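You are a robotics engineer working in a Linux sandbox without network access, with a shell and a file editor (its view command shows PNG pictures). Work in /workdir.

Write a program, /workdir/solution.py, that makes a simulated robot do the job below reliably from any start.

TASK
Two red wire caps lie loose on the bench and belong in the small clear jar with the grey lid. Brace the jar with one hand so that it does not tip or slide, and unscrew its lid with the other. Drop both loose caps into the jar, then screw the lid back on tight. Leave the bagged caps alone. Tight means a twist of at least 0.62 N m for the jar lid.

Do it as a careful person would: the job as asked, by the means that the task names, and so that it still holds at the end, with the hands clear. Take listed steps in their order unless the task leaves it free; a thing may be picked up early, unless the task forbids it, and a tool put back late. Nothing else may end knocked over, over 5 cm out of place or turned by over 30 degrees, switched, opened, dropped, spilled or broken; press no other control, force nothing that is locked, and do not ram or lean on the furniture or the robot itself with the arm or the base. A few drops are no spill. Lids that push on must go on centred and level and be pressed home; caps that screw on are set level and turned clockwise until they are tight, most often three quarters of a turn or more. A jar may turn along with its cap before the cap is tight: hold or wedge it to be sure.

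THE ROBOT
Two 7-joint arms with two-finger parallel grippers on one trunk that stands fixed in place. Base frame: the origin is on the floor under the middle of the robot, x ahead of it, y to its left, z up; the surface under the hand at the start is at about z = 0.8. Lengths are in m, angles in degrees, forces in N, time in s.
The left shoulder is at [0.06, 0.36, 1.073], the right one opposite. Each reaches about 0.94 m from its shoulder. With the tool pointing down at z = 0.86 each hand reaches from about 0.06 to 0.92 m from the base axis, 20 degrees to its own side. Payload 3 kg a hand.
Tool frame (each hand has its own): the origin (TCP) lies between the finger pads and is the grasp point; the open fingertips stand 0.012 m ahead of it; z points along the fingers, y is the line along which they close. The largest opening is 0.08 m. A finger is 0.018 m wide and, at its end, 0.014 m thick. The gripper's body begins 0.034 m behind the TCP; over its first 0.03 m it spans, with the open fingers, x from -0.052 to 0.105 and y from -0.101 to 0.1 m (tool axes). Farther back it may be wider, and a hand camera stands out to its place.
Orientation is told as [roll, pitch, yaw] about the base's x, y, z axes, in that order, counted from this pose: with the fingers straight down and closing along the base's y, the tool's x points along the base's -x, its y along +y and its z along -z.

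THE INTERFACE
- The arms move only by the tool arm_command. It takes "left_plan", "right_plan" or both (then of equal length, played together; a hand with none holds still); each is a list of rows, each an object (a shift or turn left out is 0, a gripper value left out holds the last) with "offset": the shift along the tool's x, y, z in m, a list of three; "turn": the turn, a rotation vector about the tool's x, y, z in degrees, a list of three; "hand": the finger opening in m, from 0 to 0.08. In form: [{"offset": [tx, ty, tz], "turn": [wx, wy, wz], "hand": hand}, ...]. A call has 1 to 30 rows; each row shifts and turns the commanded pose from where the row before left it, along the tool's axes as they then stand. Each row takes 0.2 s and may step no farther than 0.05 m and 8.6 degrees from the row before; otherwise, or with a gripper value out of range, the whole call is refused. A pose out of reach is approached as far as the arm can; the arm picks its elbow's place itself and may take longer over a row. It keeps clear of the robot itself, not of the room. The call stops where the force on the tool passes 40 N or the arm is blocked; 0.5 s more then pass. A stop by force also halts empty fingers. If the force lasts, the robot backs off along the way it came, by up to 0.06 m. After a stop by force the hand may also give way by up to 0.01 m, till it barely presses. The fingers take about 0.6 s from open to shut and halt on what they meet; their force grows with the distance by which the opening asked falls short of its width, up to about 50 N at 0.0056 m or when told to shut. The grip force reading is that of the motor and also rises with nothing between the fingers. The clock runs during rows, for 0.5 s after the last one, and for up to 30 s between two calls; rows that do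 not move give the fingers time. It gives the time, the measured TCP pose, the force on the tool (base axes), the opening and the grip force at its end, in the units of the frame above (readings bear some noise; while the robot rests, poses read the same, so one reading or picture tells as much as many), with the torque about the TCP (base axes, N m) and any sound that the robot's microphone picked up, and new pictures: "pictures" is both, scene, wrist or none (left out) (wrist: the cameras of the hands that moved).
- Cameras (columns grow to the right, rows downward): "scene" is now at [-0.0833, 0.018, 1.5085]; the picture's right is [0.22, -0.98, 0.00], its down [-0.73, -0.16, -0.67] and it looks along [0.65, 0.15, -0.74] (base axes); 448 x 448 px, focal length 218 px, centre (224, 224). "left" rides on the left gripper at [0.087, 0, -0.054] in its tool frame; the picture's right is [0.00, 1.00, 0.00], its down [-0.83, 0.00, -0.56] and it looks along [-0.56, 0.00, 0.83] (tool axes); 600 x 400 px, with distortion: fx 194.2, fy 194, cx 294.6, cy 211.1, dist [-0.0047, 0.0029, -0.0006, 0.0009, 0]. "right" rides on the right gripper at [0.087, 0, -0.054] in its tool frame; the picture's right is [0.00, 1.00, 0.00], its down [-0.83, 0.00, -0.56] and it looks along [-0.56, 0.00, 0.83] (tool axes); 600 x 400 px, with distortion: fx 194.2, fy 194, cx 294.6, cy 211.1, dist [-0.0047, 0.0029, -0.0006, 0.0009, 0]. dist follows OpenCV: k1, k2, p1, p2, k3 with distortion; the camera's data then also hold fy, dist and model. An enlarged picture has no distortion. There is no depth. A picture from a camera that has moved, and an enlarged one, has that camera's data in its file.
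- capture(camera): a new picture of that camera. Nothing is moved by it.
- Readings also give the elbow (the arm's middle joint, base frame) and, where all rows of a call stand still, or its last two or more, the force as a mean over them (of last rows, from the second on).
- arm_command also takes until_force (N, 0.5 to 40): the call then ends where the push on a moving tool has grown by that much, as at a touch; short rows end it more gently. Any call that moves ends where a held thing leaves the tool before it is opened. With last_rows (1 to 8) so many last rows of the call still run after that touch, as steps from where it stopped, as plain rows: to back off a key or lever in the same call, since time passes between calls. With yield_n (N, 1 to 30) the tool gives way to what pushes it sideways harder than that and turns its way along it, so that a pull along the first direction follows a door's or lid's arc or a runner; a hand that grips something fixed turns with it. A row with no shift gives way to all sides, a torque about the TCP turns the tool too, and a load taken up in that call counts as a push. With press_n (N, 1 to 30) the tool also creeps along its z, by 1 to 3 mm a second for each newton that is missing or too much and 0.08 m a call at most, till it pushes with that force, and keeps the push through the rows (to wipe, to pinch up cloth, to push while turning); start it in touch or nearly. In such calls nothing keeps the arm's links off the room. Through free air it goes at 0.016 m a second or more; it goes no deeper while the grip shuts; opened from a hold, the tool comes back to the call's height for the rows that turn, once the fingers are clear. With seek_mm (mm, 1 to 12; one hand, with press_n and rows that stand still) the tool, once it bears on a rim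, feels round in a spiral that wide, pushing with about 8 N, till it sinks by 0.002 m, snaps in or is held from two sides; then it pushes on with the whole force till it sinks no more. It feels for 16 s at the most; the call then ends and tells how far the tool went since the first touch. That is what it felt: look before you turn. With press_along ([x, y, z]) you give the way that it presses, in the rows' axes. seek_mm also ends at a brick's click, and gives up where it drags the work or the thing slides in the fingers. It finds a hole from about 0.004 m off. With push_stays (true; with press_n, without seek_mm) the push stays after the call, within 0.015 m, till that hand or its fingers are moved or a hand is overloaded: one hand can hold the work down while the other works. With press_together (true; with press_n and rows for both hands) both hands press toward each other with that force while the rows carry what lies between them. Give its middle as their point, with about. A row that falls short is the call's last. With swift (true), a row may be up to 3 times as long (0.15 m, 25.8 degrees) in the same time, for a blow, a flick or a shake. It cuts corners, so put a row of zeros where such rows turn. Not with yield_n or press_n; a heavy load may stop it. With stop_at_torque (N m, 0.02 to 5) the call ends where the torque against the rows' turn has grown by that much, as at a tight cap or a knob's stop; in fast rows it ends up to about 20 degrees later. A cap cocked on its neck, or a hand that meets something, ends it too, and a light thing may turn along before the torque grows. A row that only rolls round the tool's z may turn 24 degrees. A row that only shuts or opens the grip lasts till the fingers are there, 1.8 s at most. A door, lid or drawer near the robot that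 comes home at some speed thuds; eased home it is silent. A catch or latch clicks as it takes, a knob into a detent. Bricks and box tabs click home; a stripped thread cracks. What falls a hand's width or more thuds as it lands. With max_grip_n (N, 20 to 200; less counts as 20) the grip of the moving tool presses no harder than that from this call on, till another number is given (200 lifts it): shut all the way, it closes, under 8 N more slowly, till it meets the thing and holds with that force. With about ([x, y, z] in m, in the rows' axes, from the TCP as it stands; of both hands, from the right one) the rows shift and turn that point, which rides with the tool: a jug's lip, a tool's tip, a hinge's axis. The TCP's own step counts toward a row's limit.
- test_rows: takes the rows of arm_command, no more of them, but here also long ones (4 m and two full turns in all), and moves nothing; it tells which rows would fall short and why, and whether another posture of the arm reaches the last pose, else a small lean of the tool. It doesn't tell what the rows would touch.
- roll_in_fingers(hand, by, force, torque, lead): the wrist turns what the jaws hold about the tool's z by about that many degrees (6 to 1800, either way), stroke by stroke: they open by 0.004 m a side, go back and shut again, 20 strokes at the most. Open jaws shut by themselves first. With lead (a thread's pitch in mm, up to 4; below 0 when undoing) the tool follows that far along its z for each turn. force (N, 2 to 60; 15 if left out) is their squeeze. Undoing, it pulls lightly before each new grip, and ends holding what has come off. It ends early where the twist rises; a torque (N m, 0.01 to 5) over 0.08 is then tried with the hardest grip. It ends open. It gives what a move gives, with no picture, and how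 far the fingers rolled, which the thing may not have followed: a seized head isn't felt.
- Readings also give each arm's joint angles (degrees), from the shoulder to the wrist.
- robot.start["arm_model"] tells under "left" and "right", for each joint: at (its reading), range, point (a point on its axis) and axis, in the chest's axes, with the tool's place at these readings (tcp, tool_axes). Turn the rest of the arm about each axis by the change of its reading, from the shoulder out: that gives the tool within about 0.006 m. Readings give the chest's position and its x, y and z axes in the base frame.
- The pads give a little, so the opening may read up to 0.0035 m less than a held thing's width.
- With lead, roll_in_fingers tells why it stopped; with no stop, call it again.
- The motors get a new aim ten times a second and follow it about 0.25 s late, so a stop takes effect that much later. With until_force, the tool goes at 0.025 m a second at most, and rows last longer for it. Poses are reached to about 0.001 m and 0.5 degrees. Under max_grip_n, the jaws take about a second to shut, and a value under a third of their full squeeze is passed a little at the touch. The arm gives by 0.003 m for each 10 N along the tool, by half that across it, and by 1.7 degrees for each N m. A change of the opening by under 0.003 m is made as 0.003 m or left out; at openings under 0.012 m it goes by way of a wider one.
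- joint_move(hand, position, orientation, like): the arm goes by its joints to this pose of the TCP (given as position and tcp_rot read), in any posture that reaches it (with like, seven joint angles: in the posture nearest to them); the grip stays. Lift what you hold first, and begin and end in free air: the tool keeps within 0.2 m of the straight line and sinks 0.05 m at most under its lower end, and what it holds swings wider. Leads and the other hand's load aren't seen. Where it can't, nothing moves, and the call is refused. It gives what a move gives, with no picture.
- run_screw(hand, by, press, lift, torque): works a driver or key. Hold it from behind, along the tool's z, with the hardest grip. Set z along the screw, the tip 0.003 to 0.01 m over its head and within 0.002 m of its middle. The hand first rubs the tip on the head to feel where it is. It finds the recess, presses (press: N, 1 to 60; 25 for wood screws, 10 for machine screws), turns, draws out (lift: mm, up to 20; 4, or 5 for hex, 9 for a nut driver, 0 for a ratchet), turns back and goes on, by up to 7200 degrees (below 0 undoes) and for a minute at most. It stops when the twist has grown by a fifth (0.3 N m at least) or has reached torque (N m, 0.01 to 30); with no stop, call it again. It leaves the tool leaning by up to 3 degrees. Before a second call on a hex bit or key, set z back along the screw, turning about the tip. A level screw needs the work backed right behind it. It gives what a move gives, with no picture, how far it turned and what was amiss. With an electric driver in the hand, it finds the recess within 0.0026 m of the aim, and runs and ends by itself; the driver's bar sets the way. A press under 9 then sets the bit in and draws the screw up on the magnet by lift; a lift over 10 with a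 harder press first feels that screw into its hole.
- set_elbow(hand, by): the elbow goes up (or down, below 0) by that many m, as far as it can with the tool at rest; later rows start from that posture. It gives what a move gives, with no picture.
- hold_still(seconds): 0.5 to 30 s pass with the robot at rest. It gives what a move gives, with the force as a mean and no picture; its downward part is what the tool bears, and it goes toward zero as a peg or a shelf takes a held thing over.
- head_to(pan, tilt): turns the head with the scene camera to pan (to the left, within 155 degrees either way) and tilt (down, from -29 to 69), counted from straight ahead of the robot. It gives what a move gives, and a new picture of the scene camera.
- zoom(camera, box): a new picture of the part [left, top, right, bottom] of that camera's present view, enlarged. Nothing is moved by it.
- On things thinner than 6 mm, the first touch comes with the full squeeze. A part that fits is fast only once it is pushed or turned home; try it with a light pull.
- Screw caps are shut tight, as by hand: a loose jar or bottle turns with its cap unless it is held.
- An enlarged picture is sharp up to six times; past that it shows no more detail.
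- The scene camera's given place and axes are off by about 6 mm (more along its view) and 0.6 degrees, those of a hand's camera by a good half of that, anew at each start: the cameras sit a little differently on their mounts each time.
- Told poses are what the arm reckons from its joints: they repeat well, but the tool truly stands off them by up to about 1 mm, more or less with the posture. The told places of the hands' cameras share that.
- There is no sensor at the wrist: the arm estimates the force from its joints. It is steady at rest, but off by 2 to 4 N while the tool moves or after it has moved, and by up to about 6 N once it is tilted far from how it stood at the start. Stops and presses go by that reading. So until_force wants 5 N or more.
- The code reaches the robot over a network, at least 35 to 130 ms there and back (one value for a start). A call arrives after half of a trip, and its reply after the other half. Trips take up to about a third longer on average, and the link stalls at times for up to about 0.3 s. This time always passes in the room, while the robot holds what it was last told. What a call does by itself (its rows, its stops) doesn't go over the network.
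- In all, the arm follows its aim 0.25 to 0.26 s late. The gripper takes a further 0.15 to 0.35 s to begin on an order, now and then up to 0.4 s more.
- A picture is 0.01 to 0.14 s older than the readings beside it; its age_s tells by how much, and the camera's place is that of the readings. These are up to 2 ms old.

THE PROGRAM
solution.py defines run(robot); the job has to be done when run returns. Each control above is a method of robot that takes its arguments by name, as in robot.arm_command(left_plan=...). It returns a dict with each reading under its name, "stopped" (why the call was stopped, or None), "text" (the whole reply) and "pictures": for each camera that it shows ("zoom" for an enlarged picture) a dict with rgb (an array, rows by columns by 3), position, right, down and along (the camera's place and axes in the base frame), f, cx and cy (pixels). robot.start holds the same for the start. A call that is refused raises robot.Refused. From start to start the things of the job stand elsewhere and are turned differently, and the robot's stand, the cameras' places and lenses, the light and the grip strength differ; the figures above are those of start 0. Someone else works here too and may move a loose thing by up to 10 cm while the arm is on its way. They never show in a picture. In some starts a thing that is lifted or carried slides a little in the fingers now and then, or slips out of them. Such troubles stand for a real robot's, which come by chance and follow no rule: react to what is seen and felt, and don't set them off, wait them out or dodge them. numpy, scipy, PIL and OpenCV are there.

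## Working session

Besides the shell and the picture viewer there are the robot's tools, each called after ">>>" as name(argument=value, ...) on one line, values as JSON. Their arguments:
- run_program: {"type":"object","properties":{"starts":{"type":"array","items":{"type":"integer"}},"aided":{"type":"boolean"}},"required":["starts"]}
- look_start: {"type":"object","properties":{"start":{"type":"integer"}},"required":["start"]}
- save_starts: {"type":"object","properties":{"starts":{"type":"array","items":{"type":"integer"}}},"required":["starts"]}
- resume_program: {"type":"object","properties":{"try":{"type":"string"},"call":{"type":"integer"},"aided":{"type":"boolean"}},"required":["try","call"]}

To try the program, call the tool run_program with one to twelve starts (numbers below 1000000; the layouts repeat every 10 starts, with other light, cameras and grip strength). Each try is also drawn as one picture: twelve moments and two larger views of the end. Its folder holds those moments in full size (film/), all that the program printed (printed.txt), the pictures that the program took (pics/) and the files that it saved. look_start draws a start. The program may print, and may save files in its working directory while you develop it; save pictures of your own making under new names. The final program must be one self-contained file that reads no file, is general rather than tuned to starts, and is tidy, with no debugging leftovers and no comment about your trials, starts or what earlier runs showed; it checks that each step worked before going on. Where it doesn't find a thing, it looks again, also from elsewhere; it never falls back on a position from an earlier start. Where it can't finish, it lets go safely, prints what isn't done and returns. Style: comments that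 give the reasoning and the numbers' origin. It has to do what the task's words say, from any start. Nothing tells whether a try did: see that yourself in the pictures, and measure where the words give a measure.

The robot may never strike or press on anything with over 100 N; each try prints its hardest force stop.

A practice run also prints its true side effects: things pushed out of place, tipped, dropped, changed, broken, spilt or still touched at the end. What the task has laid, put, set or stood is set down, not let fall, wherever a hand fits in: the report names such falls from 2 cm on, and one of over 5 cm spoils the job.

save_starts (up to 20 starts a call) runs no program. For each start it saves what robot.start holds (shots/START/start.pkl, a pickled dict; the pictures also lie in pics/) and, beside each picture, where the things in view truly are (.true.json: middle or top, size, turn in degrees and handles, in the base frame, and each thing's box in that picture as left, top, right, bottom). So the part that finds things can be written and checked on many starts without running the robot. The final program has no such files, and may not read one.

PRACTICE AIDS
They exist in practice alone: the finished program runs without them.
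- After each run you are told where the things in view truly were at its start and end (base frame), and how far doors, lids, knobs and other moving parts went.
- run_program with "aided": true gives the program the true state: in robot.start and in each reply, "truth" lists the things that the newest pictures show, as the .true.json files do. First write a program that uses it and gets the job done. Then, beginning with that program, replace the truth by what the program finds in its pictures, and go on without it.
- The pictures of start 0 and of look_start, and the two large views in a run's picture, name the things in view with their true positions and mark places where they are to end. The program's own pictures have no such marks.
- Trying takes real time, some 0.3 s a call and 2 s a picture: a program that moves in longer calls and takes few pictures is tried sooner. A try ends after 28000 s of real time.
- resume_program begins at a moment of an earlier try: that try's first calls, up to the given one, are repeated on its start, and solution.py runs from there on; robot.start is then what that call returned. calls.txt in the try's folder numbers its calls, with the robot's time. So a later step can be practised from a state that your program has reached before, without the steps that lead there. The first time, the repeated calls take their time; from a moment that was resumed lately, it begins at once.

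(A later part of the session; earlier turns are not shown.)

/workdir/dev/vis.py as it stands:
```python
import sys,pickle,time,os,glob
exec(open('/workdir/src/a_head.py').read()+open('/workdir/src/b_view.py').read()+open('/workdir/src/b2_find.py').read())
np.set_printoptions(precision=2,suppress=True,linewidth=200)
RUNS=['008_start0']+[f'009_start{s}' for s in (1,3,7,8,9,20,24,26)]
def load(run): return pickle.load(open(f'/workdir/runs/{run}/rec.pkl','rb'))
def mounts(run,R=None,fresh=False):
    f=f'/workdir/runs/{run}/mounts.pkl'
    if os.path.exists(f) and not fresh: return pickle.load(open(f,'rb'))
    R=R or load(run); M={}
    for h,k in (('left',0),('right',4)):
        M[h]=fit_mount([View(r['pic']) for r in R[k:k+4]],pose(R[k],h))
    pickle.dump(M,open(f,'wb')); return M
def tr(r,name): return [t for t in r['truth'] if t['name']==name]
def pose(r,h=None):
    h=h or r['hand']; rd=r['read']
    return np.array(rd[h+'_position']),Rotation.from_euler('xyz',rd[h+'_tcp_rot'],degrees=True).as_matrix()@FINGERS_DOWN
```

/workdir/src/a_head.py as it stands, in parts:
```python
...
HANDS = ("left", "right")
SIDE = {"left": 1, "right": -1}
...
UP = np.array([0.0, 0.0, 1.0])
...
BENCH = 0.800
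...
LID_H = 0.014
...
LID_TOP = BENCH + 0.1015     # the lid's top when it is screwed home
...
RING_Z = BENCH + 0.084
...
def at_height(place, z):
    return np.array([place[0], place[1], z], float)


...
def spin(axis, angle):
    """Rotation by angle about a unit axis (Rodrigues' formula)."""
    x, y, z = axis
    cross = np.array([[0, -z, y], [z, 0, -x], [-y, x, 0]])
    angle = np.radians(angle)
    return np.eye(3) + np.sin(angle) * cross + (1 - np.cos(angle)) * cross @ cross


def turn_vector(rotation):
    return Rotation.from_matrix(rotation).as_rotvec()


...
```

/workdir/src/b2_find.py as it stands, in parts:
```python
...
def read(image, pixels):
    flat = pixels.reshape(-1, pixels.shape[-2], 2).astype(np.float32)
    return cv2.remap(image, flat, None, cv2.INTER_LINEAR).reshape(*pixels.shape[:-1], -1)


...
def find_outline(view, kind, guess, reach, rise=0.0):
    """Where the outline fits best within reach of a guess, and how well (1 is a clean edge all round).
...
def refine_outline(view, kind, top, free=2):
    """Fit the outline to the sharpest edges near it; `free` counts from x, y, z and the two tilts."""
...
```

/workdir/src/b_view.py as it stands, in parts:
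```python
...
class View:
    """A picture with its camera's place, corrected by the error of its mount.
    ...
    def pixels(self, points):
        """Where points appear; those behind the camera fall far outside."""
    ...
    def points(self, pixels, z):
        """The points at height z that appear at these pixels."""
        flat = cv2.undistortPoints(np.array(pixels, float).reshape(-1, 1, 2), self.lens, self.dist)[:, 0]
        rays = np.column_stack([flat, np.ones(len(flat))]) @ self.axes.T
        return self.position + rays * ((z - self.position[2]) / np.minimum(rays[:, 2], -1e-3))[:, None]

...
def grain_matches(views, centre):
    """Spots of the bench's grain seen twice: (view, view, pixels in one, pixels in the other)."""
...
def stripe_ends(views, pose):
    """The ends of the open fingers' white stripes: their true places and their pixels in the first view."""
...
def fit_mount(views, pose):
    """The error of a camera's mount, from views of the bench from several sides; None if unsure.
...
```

```bash
cd /workdir && cat > dev/v6.py <<'E'
exec(open('/workdir/dev/vis.py').read())
for run in RUNS:
    R=load(run); M=mounts(run,R)
    for i,r in enumerate(R):
        if r['tag']!='braced': continue
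        v=View(r['pic'],M[r['hand']]); P,Q=pose(r)
        if r['open']: kind='ring'; c=at_height(tr(r,'plastic jar')[0]['centre'],RING_Z)
        else: kind='lid'; c=at_height(tr(r,'jar lid')[0]['centre'],LID_TOP)
        p,s=find_outline(v,kind,c,0.02); q3,_=refine_outline(v,kind,p,3)
        v0=View(r['pic']); p0,s=find_outline(v0,kind,c,0.02,0.005); q0,_=refine_outline(v0,kind,p0,3)
        print(run,i,r['hand'],kind,'est',(q3-P)@Q*1000,'true',(c-P)@Q*1000,'raw',(q0-P)@Q*1000,'cam',(v0.position-P)@Q*1000,r['read'][r['hand']+'_opening'],r['read'][r['hand']+'_force'])
E
python dev/v6.py
```

```text
008_start0 13 left lid est [44.26 -2.84  1.63] true [43.15  0.39  3.64] raw [42.61 -0.14  1.88] cam [ 86.59  -1.31 -54.13] 0.0705 [-0.2, 2.4, -4.8]
008_start0 15 left ring est [26.9  -2.56  1.92] true [25.65  0.41  4.69] raw [25.24  0.12  2.25] cam [ 86.74  -1.04 -54.34] 0.0705 [0.1, 1.6, -4.2]
008_start0 35 left ring est [27.91 -2.59  2.78] true [26.72  0.37  5.31] raw [26.17  0.1   3.13] cam [ 86.82  -1.33 -54.23] 0.0703 [0.0, 1.9, -7.0]
009_start1 13 left lid est [42.53  1.86  1.71] true [43.    0.07  3.53] raw [47.26  4.44 -1.56] cam [ 86.69   1.03 -52.91] 0.0689 [-2.9, -0.5, -0.4]
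009_start1 15 left ring est [26.96  1.84  2.05] true [25.43  0.23  4.25] raw [31.69  4.45 -1.05] cam [ 86.61   1.09 -52.89] 0.0689 [-3.3, -1.6, -0.9]
009_start1 41 left ring est [25.43  1.81  1.98] true [26.04  0.18  4.3 ] raw [30.21  4.42 -1.12] cam [ 86.72   1.07 -52.91] 0.0689 [-1.9, -1.1, -1.0]
009_start3 13 right lid est [44.79  2.13  1.93] true [43.49  0.73  4.  ] raw [46.02  1.12  3.83] cam [ 87.08   0.49 -54.93] 0.0702 [-2.5, -1.8, -0.1]
009_start3 15 right ring est [27.11  1.81  2.73] true [25.8   0.52  4.78] raw [28.33  0.81  4.6 ] cam [ 86.88   0.35 -55.02] 0.0702 [-0.9, -0.7, -2.4]
009_start3 37 right ring est [27.3   1.92  2.08] true [26.2  -0.08  4.5 ] raw [28.54  0.9   3.94] cam [ 87.19   0.63 -54.9 ] 0.0698 [-2.3, -2.1, -0.8]
009_start7 13 right lid est [44.12  0.99  0.98] true [43.68  0.05  3.95] raw [43.39 -3.81  3.5 ] cam [ 87.18  -0.85 -54.54] 0.0704 [2.1, -1.0, -4.1]
009_start7 15 right ring est [26.4   1.03  1.84] true [26.18  0.25  4.4 ] raw [27.98 -3.74  3.62] cam [ 87.17  -0.78 -54.64] 0.0704 [1.0, -0.2, -4.7]
009_start7 37 right ring est [25.94  0.79  0.67] true [25.75 -0.16  3.48] raw [25.35 -3.92  3.13] cam [ 87.02  -0.84 -54.57] 0.0704 [2.4, 0.0, -3.6]
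009_start8 13 right lid est [44.37 -2.61  4.87] true [43.27 -0.06  4.05] raw [39.11 -1.29 11.28] cam [ 87.33  -0.25 -51.52] 0.071 [0.6, -0.7, 2.5]
009_start8 15 right ring est [29.08 -3.05  4.35] true [25.87 -0.4   4.68] raw [23.82 -1.5  10.7 ] cam [ 87.41  -0.19 -51.45] 0.0707 [1.8, -1.8, -0.8]
009_start8 37 right ring est [30.24 -2.51  3.96] true [26.58  0.03  4.88] raw [25.03 -1.07 10.24] cam [ 87.51  -0.02 -51.55] 0.0707 [-1.1, -2.0, 1.5]
009_start9 13 right lid est [43.79 -0.59  0.26] true [43.98 -0.52  3.67] raw [47.91 -1.83 -3.46] cam [ 87.03  -1.31 -54.12] 0.0688 [1.8, -1.7, -2.7]
009_start9 15 right ring est [25.99 -0.33  1.66] true [26.51 -0.25  4.59] raw [30.19 -1.61 -2.1 ] cam [ 87.03  -1.22 -54.12] 0.0688 [1.6, -0.5, -0.5]
009_start9 37 right ring est [25.78 -0.01  2.05] true [26.12  0.01  4.81] raw [30.07 -1.29 -1.74] cam [ 86.95  -1.1  -53.95] 0.0688 [1.3, -1.7, -1.7]
009_start20 13 left lid est [45.68  0.03  2.98] true [43.77  0.26  3.93] raw [42.62 -0.62  5.82] cam [ 86.62  -1.05 -52.2 ] 0.0705 [-2.1, -2.3, 0.0]
009_start20 15 left ring est [28.53  0.01  6.33] true [26.34  0.41  7.49] raw [25.47 -0.6   9.09] cam [ 86.72  -1.07 -52.21] 0.0688 [-0.4, -1.3, 0.7]
009_start20 41 left ring est [25.48  0.58  3.74] true [25.81 -0.11  3.51] raw [24.67 -0.96  5.46] cam [ 86.8   -1.3  -52.07] 0.069 [-0.1, -0.3, 0.9]
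009_start24 13 left lid est [41.89  1.03  1.69] true [42.83  0.04  3.47] raw [46.11  5.26 -2.09] cam [ 86.71   1.24 -53.35] 0.07 [0.2, 1.8, 0.7]
009_start24 15 left ring est [24.59  1.43  5.55] true [25.65  0.67  6.89] raw [28.83  5.64  1.84] cam [ 86.77   1.44 -53.61] 0.0689 [0.1, -0.2, 1.4]
009_start24 41 left ring est [25.11  1.32  3.53] true [26.28  0.08  5.31] raw [29.42  5.56 -0.2 ] cam [ 86.88   1.36 -53.51] 0.0693 [-0.1, 0.1, 1.8]
009_start26 13 right lid est [46.11  1.5   3.4 ] true [43.23  0.08  4.05] raw [39.99  2.31  3.66] cam [ 87.3    1.96 -53.05] 0.0704 [-3.8, -1.0, 0.6]
009_start26 15 right ring est [23.25  1.28  9.28] true [25.72  0.05  4.31] raw [22.3   2.2   4.25] cam [ 87.29   1.63 -53.19] 0.0704 [-3.7, -1.6, 1.8]
009_start26 37 right ring est [26.57  0.16  5.4 ] true [26.55  0.15  4.75] raw [22.73  2.31  4.64] cam [ 87.11   1.68 -53.07] 0.0704 [-4.0, -2.6, 3.3]
```

```bash
cd /workdir && cat > dev/v7.py <<'E'
exec(open('/workdir/dev/vis.py').read())
for run in ['008_start0','009_start8']:
    R=load(run)
    for hand in HANDS:
      for i,r in enumerate(R):
        if r['hand']!=hand or r['read'][hand+'_opening']<0.079: continue
        v=View(r['pic']); P,Q=pose(r)
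        e=stripe_ends([v],(P,Q))
        print(run,i,hand,r['tag'],r['read'][hand+'_opening'],np.ravel([q for p,q in e]),np.ravel([v.pixels(p) for p,q in e]),(v.position-P)@Q*1000)
E
python dev/v7.py
```

```text
008_start0 0 left  0.08 [402.5  270.83 191.24 271.3 ] [398.89 269.47 184.48 269.39] [ 85.5    1.09 -54.2 ]
008_start0 1 left  0.08 [402.57 270.8 ] [398.29 272.89] [ 87.32   1.39 -53.76]
008_start0 2 left  0.08 [190.95 271.52] [188.56 269.69] [ 85.39  -1.05 -53.75]
008_start0 3 left  0.08 [402.23 270.67 191.71 271.13] [399.87 270.82 183.59 270.75] [ 85.33   0.91 -53.35]
008_start0 8 left survey 0.08 [402.35 270.71 191.51 271.12] [399.62 270.31 184.62 270.34] [ 85.67   0.84 -53.75]
008_start0 10 left brace 0.08 [191.85 270.94] [191.23 271.57] [ 87.1   -1.64 -54.06]
008_start0 11 left brace 0.08 [402.2  270.63 191.92 270.86] [403.59 271.22 190.12 270.72] [ 86.6   -1.21 -53.88]
008_start0 12 left brace 0.08 [402.23 270.69 191.83 270.93] [403.21 270.93 190.18 270.79] [ 86.69  -1.36 -54.06]
008_start0 16 left survey 0.08 [402.35 270.72 191.49 271.14] [399.24 270.61 183.15 270.51] [ 85.31   1.36 -53.45]
008_start0 23 left survey 0.08 [402.37 270.69 191.52 271.14] [400.32 271.41 182.97 270.62] [ 84.75   1.45 -53.34]
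008_start0 30 left survey 0.0795 [401.82 270.64 191.95 271.04] [399.92 271.91 184.27 272.  ] [ 85.99   0.95 -53.25]
008_start0 32 left brace 0.0795 [192.28 270.88] [190.43 270.89] [ 86.59  -1.4  -54.08]
008_start0 33 left brace 0.0795 [401.73 270.62 192.28 270.83] [404.14 270.39 190.06 270.04] [ 86.08  -1.45 -53.9 ]
008_start0 34 left brace 0.0795 [401.7  270.57 192.31 270.87] [403.75 271.14 190.43 270.72] [ 86.68  -1.33 -53.88]
008_start0 43 left survey 0.08 [402.32 270.67 191.47 271.11] [399.14 270.91 184.13 270.91] [ 85.77   1.06 -53.75]
008_start0 4 right  0.08 [391.33 266.46 197.4  265.87] [398.07 272.13 185.31 272.05] [ 87.2    1.15 -53.9 ]
008_start0 5 right  0.08 [] [] [ 88.15  -0.35 -53.91]
008_start0 6 right  0.08 [196.79 266.53] [184.36 269.76] [ 85.4    1.28 -53.8 ]
008_start0 7 right  0.08 [391.2  266.32 197.38 266.36] [398.18 272.43 184.99 272.28] [ 87.03   1.09 -53.86]
008_start0 9 right survey 0.08 [391.27 266.28 197.23 265.47] [397.38 271.3  184.39 271.26] [ 86.72   1.52 -54.15]
008_start0 17 right survey 0.08 [391.25 266.3  197.56 265.23] [396.91 271.7  184.67 271.84] [ 87.26   1.45 -54.15]
008_start0 24 right survey 0.08 [391.32 266.38 197.59 265.12] [397.49 272.06 185.15 271.88] [ 87.31   1.35 -54.05]
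008_start0 31 right survey 0.08 [391.28 266.33 197.55 265.15] [397.31 271.78 185.14 271.91] [ 87.31   1.26 -54.15]
008_start0 36 right lid 0.08 [] [] [ 85.2    0.58 -53.28]
008_start0 37 right lid 0.08 [] [] [ 84.96   0.77 -53.16]
009_start8 0 left  0.0801 [398.34 272.07 184.99 271.43] [401.72 269.68 184.52 269.19] [ 84.6   0.7 -53.3]
009_start8 1 left  0.0801 [398.13 272.04] [396.81 270.99] [ 86.33   2.17 -53.91]
009_start8 2 left  0.0801 [184.54 271.56] [190.77 270.84] [ 85.96  -1.77 -53.7 ]
009_start8 3 left  0.0801 [398.18 272.01 185.32 271.25] [402.04 269.43 187.42 268.58] [ 85.27  -0.26 -54.24]
009_start8 8 left survey 0.0801 [398.17 272.11 184.95 271.47] [400.39 269.36 184.99 268.81] [ 85.01   0.77 -54.  ]
009_start8 16 left survey 0.0801 [398.24 272.13 184.78 271.53] [400.06 269.76 184.57 269.26] [ 85.19   0.94 -53.8 ]
009_start8 23 left survey 0.0798 [397.88 272.08 184.95 271.58] [399.92 268.92 184.13 268.23] [ 84.69   1.01 -54.  ]
009_start8 30 left survey 0.0796 [397.65 272.18 185.26 271.49] [400.67 269.48 184.78 269.16] [ 84.88   0.74 -53.85]
009_start8 32 left survey 0.0796 [397.65 272.18 185.28 271.48] [401.06 269.08 184.99 268.86] [ 84.64   0.6  -53.95]
009_start8 38 left lid 0.0796 [] [] [ 86.65   1.95 -53.65]
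009_start8 39 left lid 0.0796 [184.28 272.14] [183.81 272.38] [ 87.1    1.65 -53.44]
009_start8 45 left survey 0.0801 [398.23 272.16 184.78 271.67] [400.52 270.11 184.5  269.55] [ 85.07   0.9  -53.65]
009_start8 4 right  0.0801 [390.52 267.33 193.53 268.19] [396.18 271.1  183.13 270.48] [ 86.49   2.11 -54.26]
009_start8 5 right  0.0801 [390.72 267.41] [398.74 273.75] [ 88.72   0.23 -54.18]
009_start8 6 right  0.0801 [192.79 268.45] [185.45 268.05] [ 84.48   0.55 -54.2 ]
009_start8 7 right  0.0801 [390.35 267.27 193.7  268.2 ] [397.29 272.06 183.14 271.08] [ 86.42   1.93 -53.72]
009_start8 9 right survey 0.0801 [390.7  267.6  193.81 268.  ] [396.74 270.31 183.21 269.75] [ 85.96   2.09 -54.39]
009_start8 10 right brace 0.0801 [390.35 267.32 193.9  268.14] [403.37 275.74 186.62 275.26] [ 87.2   -0.17 -51.74]
009_start8 11 right brace 0.0801 [390.22 267.29 194.   268.09] [403.06 275.5  185.49 275.33] [ 86.92   0.15 -51.47]
009_start8 12 right brace 0.0801 [390.23 267.33 193.99 268.22] [403.64 275.54 186.1  275.38] [ 86.88  -0.1  -51.56]
009_start8 17 right survey 0.0801 [390.58 267.46 193.74 268.08] [396.1  270.9  182.89 270.55] [ 86.42   2.31 -54.21]
009_start8 24 right survey 0.0801 [390.68 267.53 193.72 268.1 ] [396.83 271.1  183.03 270.82] [ 86.27   2.07 -54.01]
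009_start8 31 right survey 0.0801 [390.66 267.44 193.72 268.1 ] [396.75 271.22 183.22 270.63] [ 86.47   2.19 -53.95]
009_start8 33 right survey 0.0801 [390.65 267.46 193.74 268.06] [396.76 271.19 183.24 270.62] [ 86.47   2.19 -53.95]
009_start8 34 right brace 0.0801 [390.3  267.27 193.97 267.99] [403.35 276.31 186.48 275.64] [ 87.32  -0.08 -51.6 ]
009_start8 35 right brace 0.0801 [390.23 267.31 194.03 268.08] [403.47 275.71 186.63 275.59] [ 87.22  -0.23 -51.68]
009_start8 36 right brace 0.0801 [390.24 267.35 194.   268.19] [403.86 277.05 186.98 276.57] [ 87.64  -0.34 -51.39]
009_start8 46 right survey 0.0801 [390.71 267.62 193.69 268.11] [396.97 271.17 182.99 270.8 ] [ 86.26   2.14 -53.9 ]
```

```bash
cd /workdir && cat > dev/v8.py <<'E'
exec(open('/workdir/dev/vis.py').read())
CAM=np.array([0.087,0,-0.054]); 
for run in ['008_start0','009_start8','009_start26']:
    R=load(run)
    for hand in HANDS:
      for i,r in enumerate(R):
        if r['hand']!=hand or i>22: continue
        v=View(r['pic']); P,Q=pose(r)
        rel=Q.T@v.axes
        N=spin((0,1,0),-34)@np.array([[0,-1,0],[1,0,0],[0,0,1.]])
        print(run,i,hand,r['tag'],'base dpos',(v.position-P-Q@CAM)*1000,'rot tool',np.degrees(turn_vector(rel@N.T)),'base',Q@np.degrees(turn_vector(rel@N.T)),P)
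E
python dev/v8.py
```

```text
008_start0 0 left  base dpos [1.5  1.09 0.2 ] rot tool [-0.06 -0.2  -0.05] base [ 0.06 -0.2   0.05] [0.58 0.25 1.03]
008_start0 1 left  base dpos [ 1.31  0.55 -0.24] rot tool [ 0.01 -0.11  0.1 ] base [-0.11 -0.01 -0.1 ] [0.58 0.25 1.03]
008_start0 2 left  base dpos [ 1.32  1.4  -0.25] rot tool [-0.01 -0.27 -0.05] base [ 0.27 -0.03  0.05] [0.58 0.25 1.03]
008_start0 3 left  base dpos [ 1.23  0.91 -1.3 ] rot tool [-0.1  -0.16 -0.1 ] base [ 0.14 -0.16  0.05] [0.66 0.25 0.99]
008_start0 8 left survey base dpos [ 1.5   0.46 -0.25] rot tool [-0.09 -0.23 -0.05] base [ 0.03 -0.24  0.05] [0.48 0.33 1.1 ]
008_start0 10 left brace base dpos [1.57 0.46 0.11] rot tool [-0.01 -0.25 -0.02] base [ 0.24  0.08 -0.01] [ 0.63 -0.04  1.03]
008_start0 11 left brace base dpos [ 1.2  0.2 -0.4] rot tool [ 0.09 -0.33 -0.05] base [0.31 0.13 0.09] [ 0.64 -0.08  0.91]
008_start0 12 left brace base dpos [ 1.3   0.41 -0.31] rot tool [-0.05 -0.31 -0.07] base [ 0.28  0.14 -0.04] [ 0.65 -0.1   0.86]
008_start0 13 left braced base dpos [ 1.23  0.47 -0.41] rot tool [ 0.06 -0.34 -0.01] base [0.33 0.09 0.06] [ 0.66 -0.16  0.86]
008_start0 15 left braced base dpos [ 0.92  0.6  -0.24] rot tool [ 0.09 -0.3   0.02] base [0.29 0.05 0.08] [ 0.66 -0.16  0.86]
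008_start0 16 left survey base dpos [ 1.98  0.87 -0.55] rot tool [-0.04 -0.17 -0.04] base [-0.   -0.17  0.04] [0.48 0.33 1.1 ]
008_start0 18 left cap base dpos [ 1.6   1.14 -0.7 ] rot tool [-0.04 -0.11  0.01] base [ 0.02 -0.12 -0.01] [0.75 0.23 0.93]
008_start0 19 left cap base dpos [ 1.6   1.04 -0.6 ] rot tool [-0.05 -0.1   0.03] base [ 0.03 -0.11 -0.03] [0.75 0.23 0.87]
008_start0 20 left mouth base dpos [ 1.34 -0.1  -0.47] rot tool [ 0.03 -0.21  0.03] base [-0.15 -0.15 -0.03] [ 0.66 -0.16  0.97]
008_start0 21 left  base dpos [ 1.67  0.82 -0.58] rot tool [-0.01 -0.13 -0.02] base [-0.08 -0.1   0.02] [ 0.66 -0.16  0.9 ]
008_start0 22 left filled base dpos [ 1.85  1.16 -0.44] rot tool [-0.03 -0.23 -0.03] base [-0.13 -0.19  0.03] [ 0.66 -0.16  0.97]
008_start0 4 right  base dpos [-0.2   1.15 -0.1 ] rot tool [-0.04 -0.23 -0.03] base [ 0.04 -0.23  0.03] [ 0.58 -0.25  1.03]
008_start0 5 right  base dpos [-0.55  1.07 -0.1 ] rot tool [ 0.   -0.18  0.01] base [-0.17 -0.03 -0.01] [ 0.58 -0.25  1.03]
008_start0 6 right  base dpos [-0.99  1.79 -0.2 ] rot tool [ 0.01 -0.27  0.09] base [ 0.26 -0.06 -0.09] [ 0.58 -0.25  1.03]
008_start0 7 right  base dpos [-0.07  1.1  -0.11] rot tool [-0.06 -0.12 -0.08] base [ 0.09 -0.12  0.05] [ 0.66 -0.25  0.99]
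008_start0 9 right survey base dpos [-0.12  1.55  0.15] rot tool [-0.05 -0.17 -0.03] base [ 0.09 -0.15  0.03] [ 0.48 -0.33  1.1 ]
008_start0 14 right  base dpos [-0.63  2.1   0.2 ] rot tool [-0.11 -0.29 -0.06] base [0.27 0.13 0.1 ] [ 0.7  -0.32  0.83]
008_start0 17 right survey base dpos [-0.62  1.34  0.15] rot tool [-0.12 -0.23 -0.04] base [ 0.18 -0.19  0.04] [ 0.48 -0.33  1.1 ]
009_start8 0 left  base dpos [ 2.4  0.7 -0.7] rot tool [ 0.11 -0.28 -0.01] base [-0.11 -0.28  0.01] [0.58 0.25 1.03]
009_start8 1 left  base dpos [ 2.25 -0.3  -0.1 ] rot tool [ 0.05 -0.26 -0.02] base [-0.26  0.01  0.02] [0.58 0.25 1.03]
009_start8 2 left  base dpos [ 1.92  0.73 -0.29] rot tool [ 0.03 -0.2   0.04] base [ 0.19 -0.06 -0.04] [0.58 0.25 1.03]
009_start8 3 left  base dpos [ 1.67 -0.28 -0.51] rot tool [ 0.13 -0.21 -0.14] base [-0.05 -0.21  0.18] [0.66 0.25 0.99]
009_start8 8 left survey base dpos [2.12 0.23 0.  ] rot tool [ 0.08 -0.21 -0.08] base [-0.13 -0.18  0.07] [0.48 0.33 1.1 ]
009_start8 14 left  base dpos [ 1.98 -0.17 -0.47] rot tool [-0.02 -0.21 -0.12] base [-0.21  0.03  0.12] [0.71 0.17 0.83]
009_start8 16 left survey base dpos [ 1.99  0.44 -0.2 ] rot tool [ 0.07 -0.25 -0.07] base [-0.13 -0.22  0.07] [0.48 0.33 1.1 ]
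009_start8 18 left cap base dpos [ 1.6   0.32 -1.05] rot tool [ 0.05 -0.25 -0.1 ] base [-0.16 -0.2   0.1 ] [0.49 0.13 0.93]
009_start8 19 left cap base dpos [ 2.48  0.24 -0.1 ] rot tool [ 0.04 -0.28 -0.11] base [-0.16 -0.23  0.11] [0.49 0.13 0.86]
009_start8 20 left mouth base dpos [ 2.12  0.13 -0.95] rot tool [ 0.07 -0.28 -0.14] base [-0.2  -0.22  0.14] [0.69 0.01 0.97]
009_start8 21 left  base dpos [ 2.2  -0.11 -0.3 ] rot tool [ 0.07 -0.2  -0.13] base [-0.16 -0.15  0.13] [0.69 0.01 0.9 ]
009_start8 22 left filled base dpos [ 2.2   0.09 -0.1 ] rot tool [ 0.06 -0.26 -0.14] base [-0.18 -0.2   0.14] [0.69 0.01 0.97]
009_start8 4 right  base dpos [0.51 2.11 0.25] rot tool [ 0.05 -0.17 -0.14] base [-0.05 -0.17  0.14] [ 0.58 -0.25  1.03]
009_start8 5 right  base dpos [-0.07  1.73  0.19] rot tool [ 0.05 -0.27 -0.12] base [-0.28  0.01  0.11] [ 0.58 -0.25  1.03]
009_start8 6 right  base dpos [-0.11  2.58  0.2 ] rot tool [ 0.04 -0.17  0.02] base [ 0.16 -0.07 -0.02] [ 0.58 -0.25  1.03]
009_start8 7 right  base dpos [ 0.42  1.93 -0.51] rot tool [ 0.15 -0.17 -0.16] base [-0.07 -0.17  0.21] [ 0.66 -0.25  0.99]
009_start8 9 right survey base dpos [0.46 2.29 0.4 ] rot tool [ 0.08 -0.12 -0.08] base [-0.05 -0.14  0.08] [ 0.48 -0.33  1.1 ]
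009_start8 10 right brace base dpos [0.   2.27 0.08] rot tool [ 0.11 -0.31  0.  ] base [-0.31  0.03  0.11] [ 0.69 -0.11  1.03]
009_start8 11 right brace base dpos [ 0.36  2.51 -0.21] rot tool [ 0.05 -0.36  0.04] base [-0.36  0.08  0.05] [ 0.69 -0.07  0.91]
009_start8 12 right brace base dpos [ 0.1   2.43 -0.26] rot tool [ 0.06 -0.29  0.06] base [-0.29  0.09  0.05] [ 0.69 -0.05  0.86]
009_start8 13 right braced base dpos [-0.05  2.51  0.2 ] rot tool [ 0.14 -0.3  -0.01] base [-0.3   0.02  0.14] [0.7  0.01 0.86]
009_start8 15 right braced base dpos [0.   2.57 0.28] rot tool [ 0.12 -0.31 -0.01] base [-0.31  0.02  0.12] [0.7  0.01 0.86]
009_start8 17 right survey base dpos [-0.03  2.38  0.2 ] rot tool [ 0.04 -0.18 -0.05] base [ 0.01 -0.18  0.05] [ 0.48 -0.33  1.1 ]
009_start26 0 left  base dpos [ 1.01 -1.61 -0.05] rot tool [ 0.07 -0.27  0.04] base [-0.07 -0.27 -0.04] [0.58 0.25 1.03]
009_start26 1 left  base dpos [ 0.69 -1.89 -0.45] rot tool [-0.02 -0.29 -0.09] base [-0.28 -0.07  0.09] [0.58 0.25 1.03]
009_start26 2 left  base dpos [ 0.8  -1.16 -0.35] rot tool [ 0.07 -0.23  0.01] base [ 0.21 -0.11 -0.01] [0.58 0.25 1.03]
009_start26 3 left  base dpos [ 1.18 -1.39 -0.51] rot tool [ 0.04 -0.18 -0.  ] base [-0.03 -0.18  0.02] [0.66 0.25 0.99]
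009_start26 8 left survey base dpos [ 1.02 -1.78 -0.25] rot tool [-0.05 -0.25  0.03] base [-0.02 -0.26 -0.03] [0.48 0.33 1.1 ]
009_start26 14 left  base dpos [ 0.53 -2.45  0.17] rot tool [ 0.04 -0.19  0.  ] base [-0.19  0.05 -0.01] [ 0.58 -0.05  0.83]
009_start26 16 left survey base dpos [ 0.93 -1.61 -0.2 ] rot tool [ 0.   -0.25  0.  ] base [-0.07 -0.24  0.  ] [0.48 0.33 1.1 ]
009_start26 4 right  base dpos [2.01 0.4  0.05] rot tool [-0.02 -0.27  0.02] base [ 0.02 -0.27 -0.02] [ 0.58 -0.25  1.03]
009_start26 5 right  base dpos [ 1.54  0.19 -0.15] rot tool [-0.05 -0.29 -0.12] base [-0.28 -0.1   0.12] [ 0.58 -0.25  1.03]
009_start26 6 right  base dpos [1.62 0.67 0.05] rot tool [ 0.07 -0.2   0.16] base [ 0.19 -0.11 -0.16] [ 0.58 -0.25  1.03]
009_start26 7 right  base dpos [1.97 0.15 0.1 ] rot tool [ 0.06 -0.24 -0.11] base [-0.   -0.24  0.13] [ 0.66 -0.25  0.99]
009_start26 9 right survey base dpos [2.19 0.49 0.05] rot tool [-0.02 -0.2   0.07] base [ 0.07 -0.18 -0.07] [ 0.48 -0.33  1.1 ]
009_start26 10 right brace base dpos [1.69 0.61 0.18] rot tool [-0.09 -0.27 -0.04] base [-0.27 -0.   -0.08] [ 0.54 -0.34  1.03]
009_start26 11 right brace base dpos [ 1.67  0.62 -0.22] rot tool [-0.03 -0.3   0.03] base [-0.29  0.07 -0.04] [ 0.55 -0.3   0.91]
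009_start26 12 right brace base dpos [2.36 0.85 0.24] rot tool [-0.   -0.31  0.01] base [-0.31  0.06 -0.  ] [ 0.55 -0.27  0.86]
009_start26 13 right braced base dpos [2.07 0.68 0.25] rot tool [ 0.05 -0.19 -0.03] base [-0.19  0.    0.05] [ 0.56 -0.22  0.86]
009_start26 15 right braced base dpos [1.73 0.59 0.25] rot tool [-0.05 -0.19 -0.02] base [-0.19  0.   -0.05] [ 0.56 -0.22  0.86]
009_start26 17 right survey base dpos [2.38 0.74 0.15] rot tool [ 0.02 -0.25  0.13] base [ 0.05 -0.25 -0.13] [ 0.48 -0.33  1.1 ]
009_start26 18 right cap base dpos [ 2.17  0.64 -0.01] rot tool [ 0.05 -0.27  0.04] base [ 0.08 -0.26 -0.05] [ 0.79 -0.02  0.93]
009_start26 19 right cap base dpos [ 2.18  0.61 -0.26] rot tool [ 0.02 -0.21 -0.02] base [ 0.06 -0.21  0.02] [ 0.79 -0.02  0.87]
009_start26 20 right mouth base dpos [2.12 0.43 0.25] rot tool [ 0.09 -0.15  0.04] base [-0.04 -0.18 -0.04] [ 0.56 -0.21  0.97]
009_start26 21 right  base dpos [ 2.36  0.31 -0.1 ] rot tool [-0.01 -0.2   0.02] base [ 0.07 -0.19 -0.02] [ 0.56 -0.21  0.9 ]
009_start26 22 right filled base dpos [1.87 0.38 0.15] rot tool [ 0.02 -0.28  0.03] base [ 0.06 -0.28 -0.03] [ 0.56 -0.21  0.97]
```

```bash
cd /workdir && cat > dev/v9.py <<'E'
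exec(open('/workdir/dev/vis.py').read())
CAM=np.array([0.087,0,-0.054]); N=spin((0,1,0),-34.23)@np.array([[0,-1,0],[1,0,0],[0,0,1.]])
mode=sys.argv[1]
from collections import defaultdict
S=defaultdict(list); A=[]
for run in RUNS:
    R=load(run); M={}
    for h,k in (('left',0),('right',4)):
        d=np.mean([r['pic']['position']-pose(r)[0]-pose(r)[1]@CAM for r in R[k:k+4]],0)
        for r in R:
            if r['hand']!=h: continue
            P,Q=pose(r)
            if mode=='tcp':
                r['pic']['position']=P+Q@CAM; r['pic']['right'],r['pic']['down'],r['pic']['along']=(Q@N).T
            else: r['pic']['position']=r['pic']['position']-d
        V=[View(r['pic']) for r in R[k:k+4]]
        p0=pose(R[k])
        if mode!='tcp':
            Q=V[0].axes@N.T; p0=(V[0].position-Q@CAM,Q)
        M[h]=fit_mount(V,p0)
        ms=grain_matches(V,(0.58,SIDE[h]*0.25))
        g=np.vstack([(a.points(p,BENCH)-b.points(q,BENCH))[:,:2]*1000 for a,b,p,q in ms])
        A.append(np.r_[M[h][:3]*1000,np.degrees(M[h][3:]),np.median(np.hypot(*g.T))])
    nb=nl=0
    for i,r in enumerate(R):
        tag=r['tag']
        if tag not in('brace','braced','mouth','filled','lid'): continue
        if tag=='brace': tag+=str(nb%3); nb+=1
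        if tag=='lid': tag+=str(nl%2); nl+=1
        v=View(r['pic'],M[r['hand']])
        if tag.startswith('lid'): kind='lid'; c=at_height(tr(r,'jar lid')[0]['centre'],BENCH+LID_H)
        elif r['open']: kind='ring'; c=at_height(tr(r,'plastic jar')[0]['centre'],RING_Z)
        else: kind='lid'; c=at_height(tr(r,'jar lid')[0]['centre'],LID_TOP)
        p,s=find_outline(v,kind,c,0.015)
        q,_=refine_outline(v,kind,p)
        q3,_=refine_outline(v,kind,p,3)
        f=at_height(c-v.position,0); f/=np.linalg.norm(f); B=np.array([f,np.cross(UP,f),UP])
        S[kind,tag].append(np.r_[s,(B@(p-c))[:2]*1000,(B@(q-c))[:2]*1000,B@(q3-c)*1000])
print(mode,np.mean(A,0),np.std(A,0))
for k,v in S.items():
    v=np.array(v); print(k,len(v),'min',v[:,0].min().round(2),'mean',v.mean(0),'sd',v.std(0)[1:])
E
(python dev/v9.py tcp > /tmp/a.txt &) ; python dev/v9.py cam; sleep 3; cat /tmp/a.txt
```

```text
cam [-0.13  1.06 -1.29  0.29 -0.02  0.03  0.57] [2.   1.71 4.29 0.17 0.26 0.21 0.2 ]
('lid', 'brace0') 9 min 0.78 mean [ 0.82 -1.69  0.21 -1.39  0.09 -3.7   0.07  3.07] sd [0.95 0.2  0.67 0.19 1.23 0.17 0.93]
('lid', 'brace1') 9 min 0.76 mean [ 0.81 -1.91 -0.07 -1.83 -0.13 -3.45 -0.1   1.51] sd [1.09 0.34 0.66 0.19 0.64 0.19 0.34]
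('lid', 'brace2') 9 min 0.63 mean [ 0.76 -1.61 -0.29 -1.84 -0.14 -3.13 -0.23  0.88] sd [1.13 0.52 0.83 0.44 0.79 0.39 0.32]
('lid', 'braced') 9 min 0.56 mean [ 0.7  -1.62  0.02 -1.76  0.18 -2.09  0.03  0.69] sd [0.35 0.33 0.42 0.34 0.34 0.22 0.37]
('ring', 'braced') 18 min 0.67 mean [ 0.72 -1.95 -0.07 -1.91  0.04 -2.19 -0.01  1.04] sd [0.4  0.2  0.39 0.21 0.43 0.18 1.11]
('ring', 'mouth') 18 min 0.54 mean [ 0.67  0.26  0.18 -0.05  0.17 -0.39  0.25  0.82] sd [0.98 0.79 0.96 0.48 1.77 0.73 3.28]
('ring', 'filled') 18 min 0.54 mean [ 0.68  0.51  0.27  0.19  0.12 -0.53  0.29  1.32] sd [1.05 0.91 1.17 0.58 1.84 0.69 3.27]
('ring', 'brace0') 9 min 0.31 mean [ 0.43 -0.75  0.47 -1.01  0.09 -4.27  0.08  5.03] sd [1.08 0.54 1.25 0.5  3.73 0.54 7.11]
('ring', 'brace1') 9 min 0.55 mean [ 0.61 -1.1  -0.39 -2.38  0.21 -2.83  0.18  1.17] sd [0.98 0.61 0.74 0.51 2.77 0.68 3.05]
('ring', 'brace2') 9 min 0.66 mean [ 0.7  -2.12  0.11 -2.08  0.12 -2.48  0.2   0.39] sd [0.94 0.74 0.66 0.53 0.7  0.57 0.66]
('lid', 'lid0') 9 min 0.73 mean [ 0.82 -0.61 -0.09 -0.37 -0.26 -2.06 -0.03  2.8 ] sd [0.78 0.54 0.75 0.73 0.82 0.51 0.38]
('lid', 'lid1') 9 min 0.66 mean [ 0.78  0.38 -0.05  0.59 -0.69 -1.86  0.02  2.35] sd [0.99 0.63 0.78 0.84 0.81 0.58 0.39]
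tcp [-0.05  0.95 -1.24  0.23 -0.05  0.05  0.58] [1.98 1.71 4.28 0.18 0.25 0.2  0.17]
('lid', 'brace0') 9 min 0.78 mean [ 0.82 -2.21  0.36 -1.92  0.26 -4.14  0.23  2.95] sd [0.91 0.23 0.69 0.22 1.26 0.24 1.15]
('lid', 'brace1') 9 min 0.74 mean [ 0.81 -2.46 -0.06 -2.22 -0.11 -3.86 -0.05  1.55] sd [1.08 0.3  0.71 0.24 0.7  0.15 0.43]
('lid', 'brace2') 9 min 0.64 mean [ 0.76 -1.91 -0.11 -2.3  -0.14 -3.55 -0.09  0.89] sd [0.98 0.44 0.79 0.38 0.75 0.34 0.35]
('lid', 'braced') 9 min 0.63 mean [ 0.72 -2.07 -0.05 -2.18 -0.08 -2.43  0.01  0.61] sd [0.31 0.3  0.39 0.36 0.35 0.24 0.23]
('ring', 'braced') 18 min 0.68 mean [ 0.72 -2.27 -0.02 -2.28 -0.01 -2.43 -0.01  0.56] sd [0.4  0.2  0.36 0.23 0.38 0.21 0.62]
('ring', 'mouth') 18 min 0.54 mean [ 0.67  0.27  0.48 -0.07  0.52 -0.61  0.69  1.04] sd [1.08 0.89 1.18 0.62 2.25 0.79 3.29]
('ring', 'filled') 18 min 0.53 mean [ 0.68  0.03  0.34 -0.27  0.14 -0.67  0.35  0.8 ] sd [1.04 0.97 1.06 0.47 1.99 0.74 3.32]
('ring', 'brace0') 9 min 0.31 mean [ 0.43 -1.36  0.73 -1.6   0.36 -4.73  0.37  4.92] sd [0.91 0.49 1.07 0.45 3.68 0.42 7.  ]
('ring', 'brace1') 9 min 0.56 mean [ 0.61 -1.21 -0.29 -2.55  0.35 -2.83  0.32  0.75] sd [0.81 0.74 0.77 0.42 2.8  0.67 3.1 ]
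('ring', 'brace2') 9 min 0.67 mean [ 0.7  -2.47  0.09 -2.54  0.15 -3.16  0.25  0.61] sd [0.94 0.5  0.63 0.28 1.02 0.31 0.87]
('lid', 'lid0') 9 min 0.75 mean [ 0.82 -1.19  0.16 -0.89 -0.   -2.5   0.12  2.66] sd [0.71 0.46 0.64 0.64 0.72 0.47 0.28]
('lid', 'lid1') 9 min 0.65 mean [ 0.79 -0.45 -0.01 -0.17 -0.38 -2.55  0.05  2.21] sd [0.84 0.37 0.54 0.94 0.74 0.42 0.34]<string>:405: RuntimeWarning: invalid value encountered in divide
<string>:405: RuntimeWarning: invalid value encountered in divide
```

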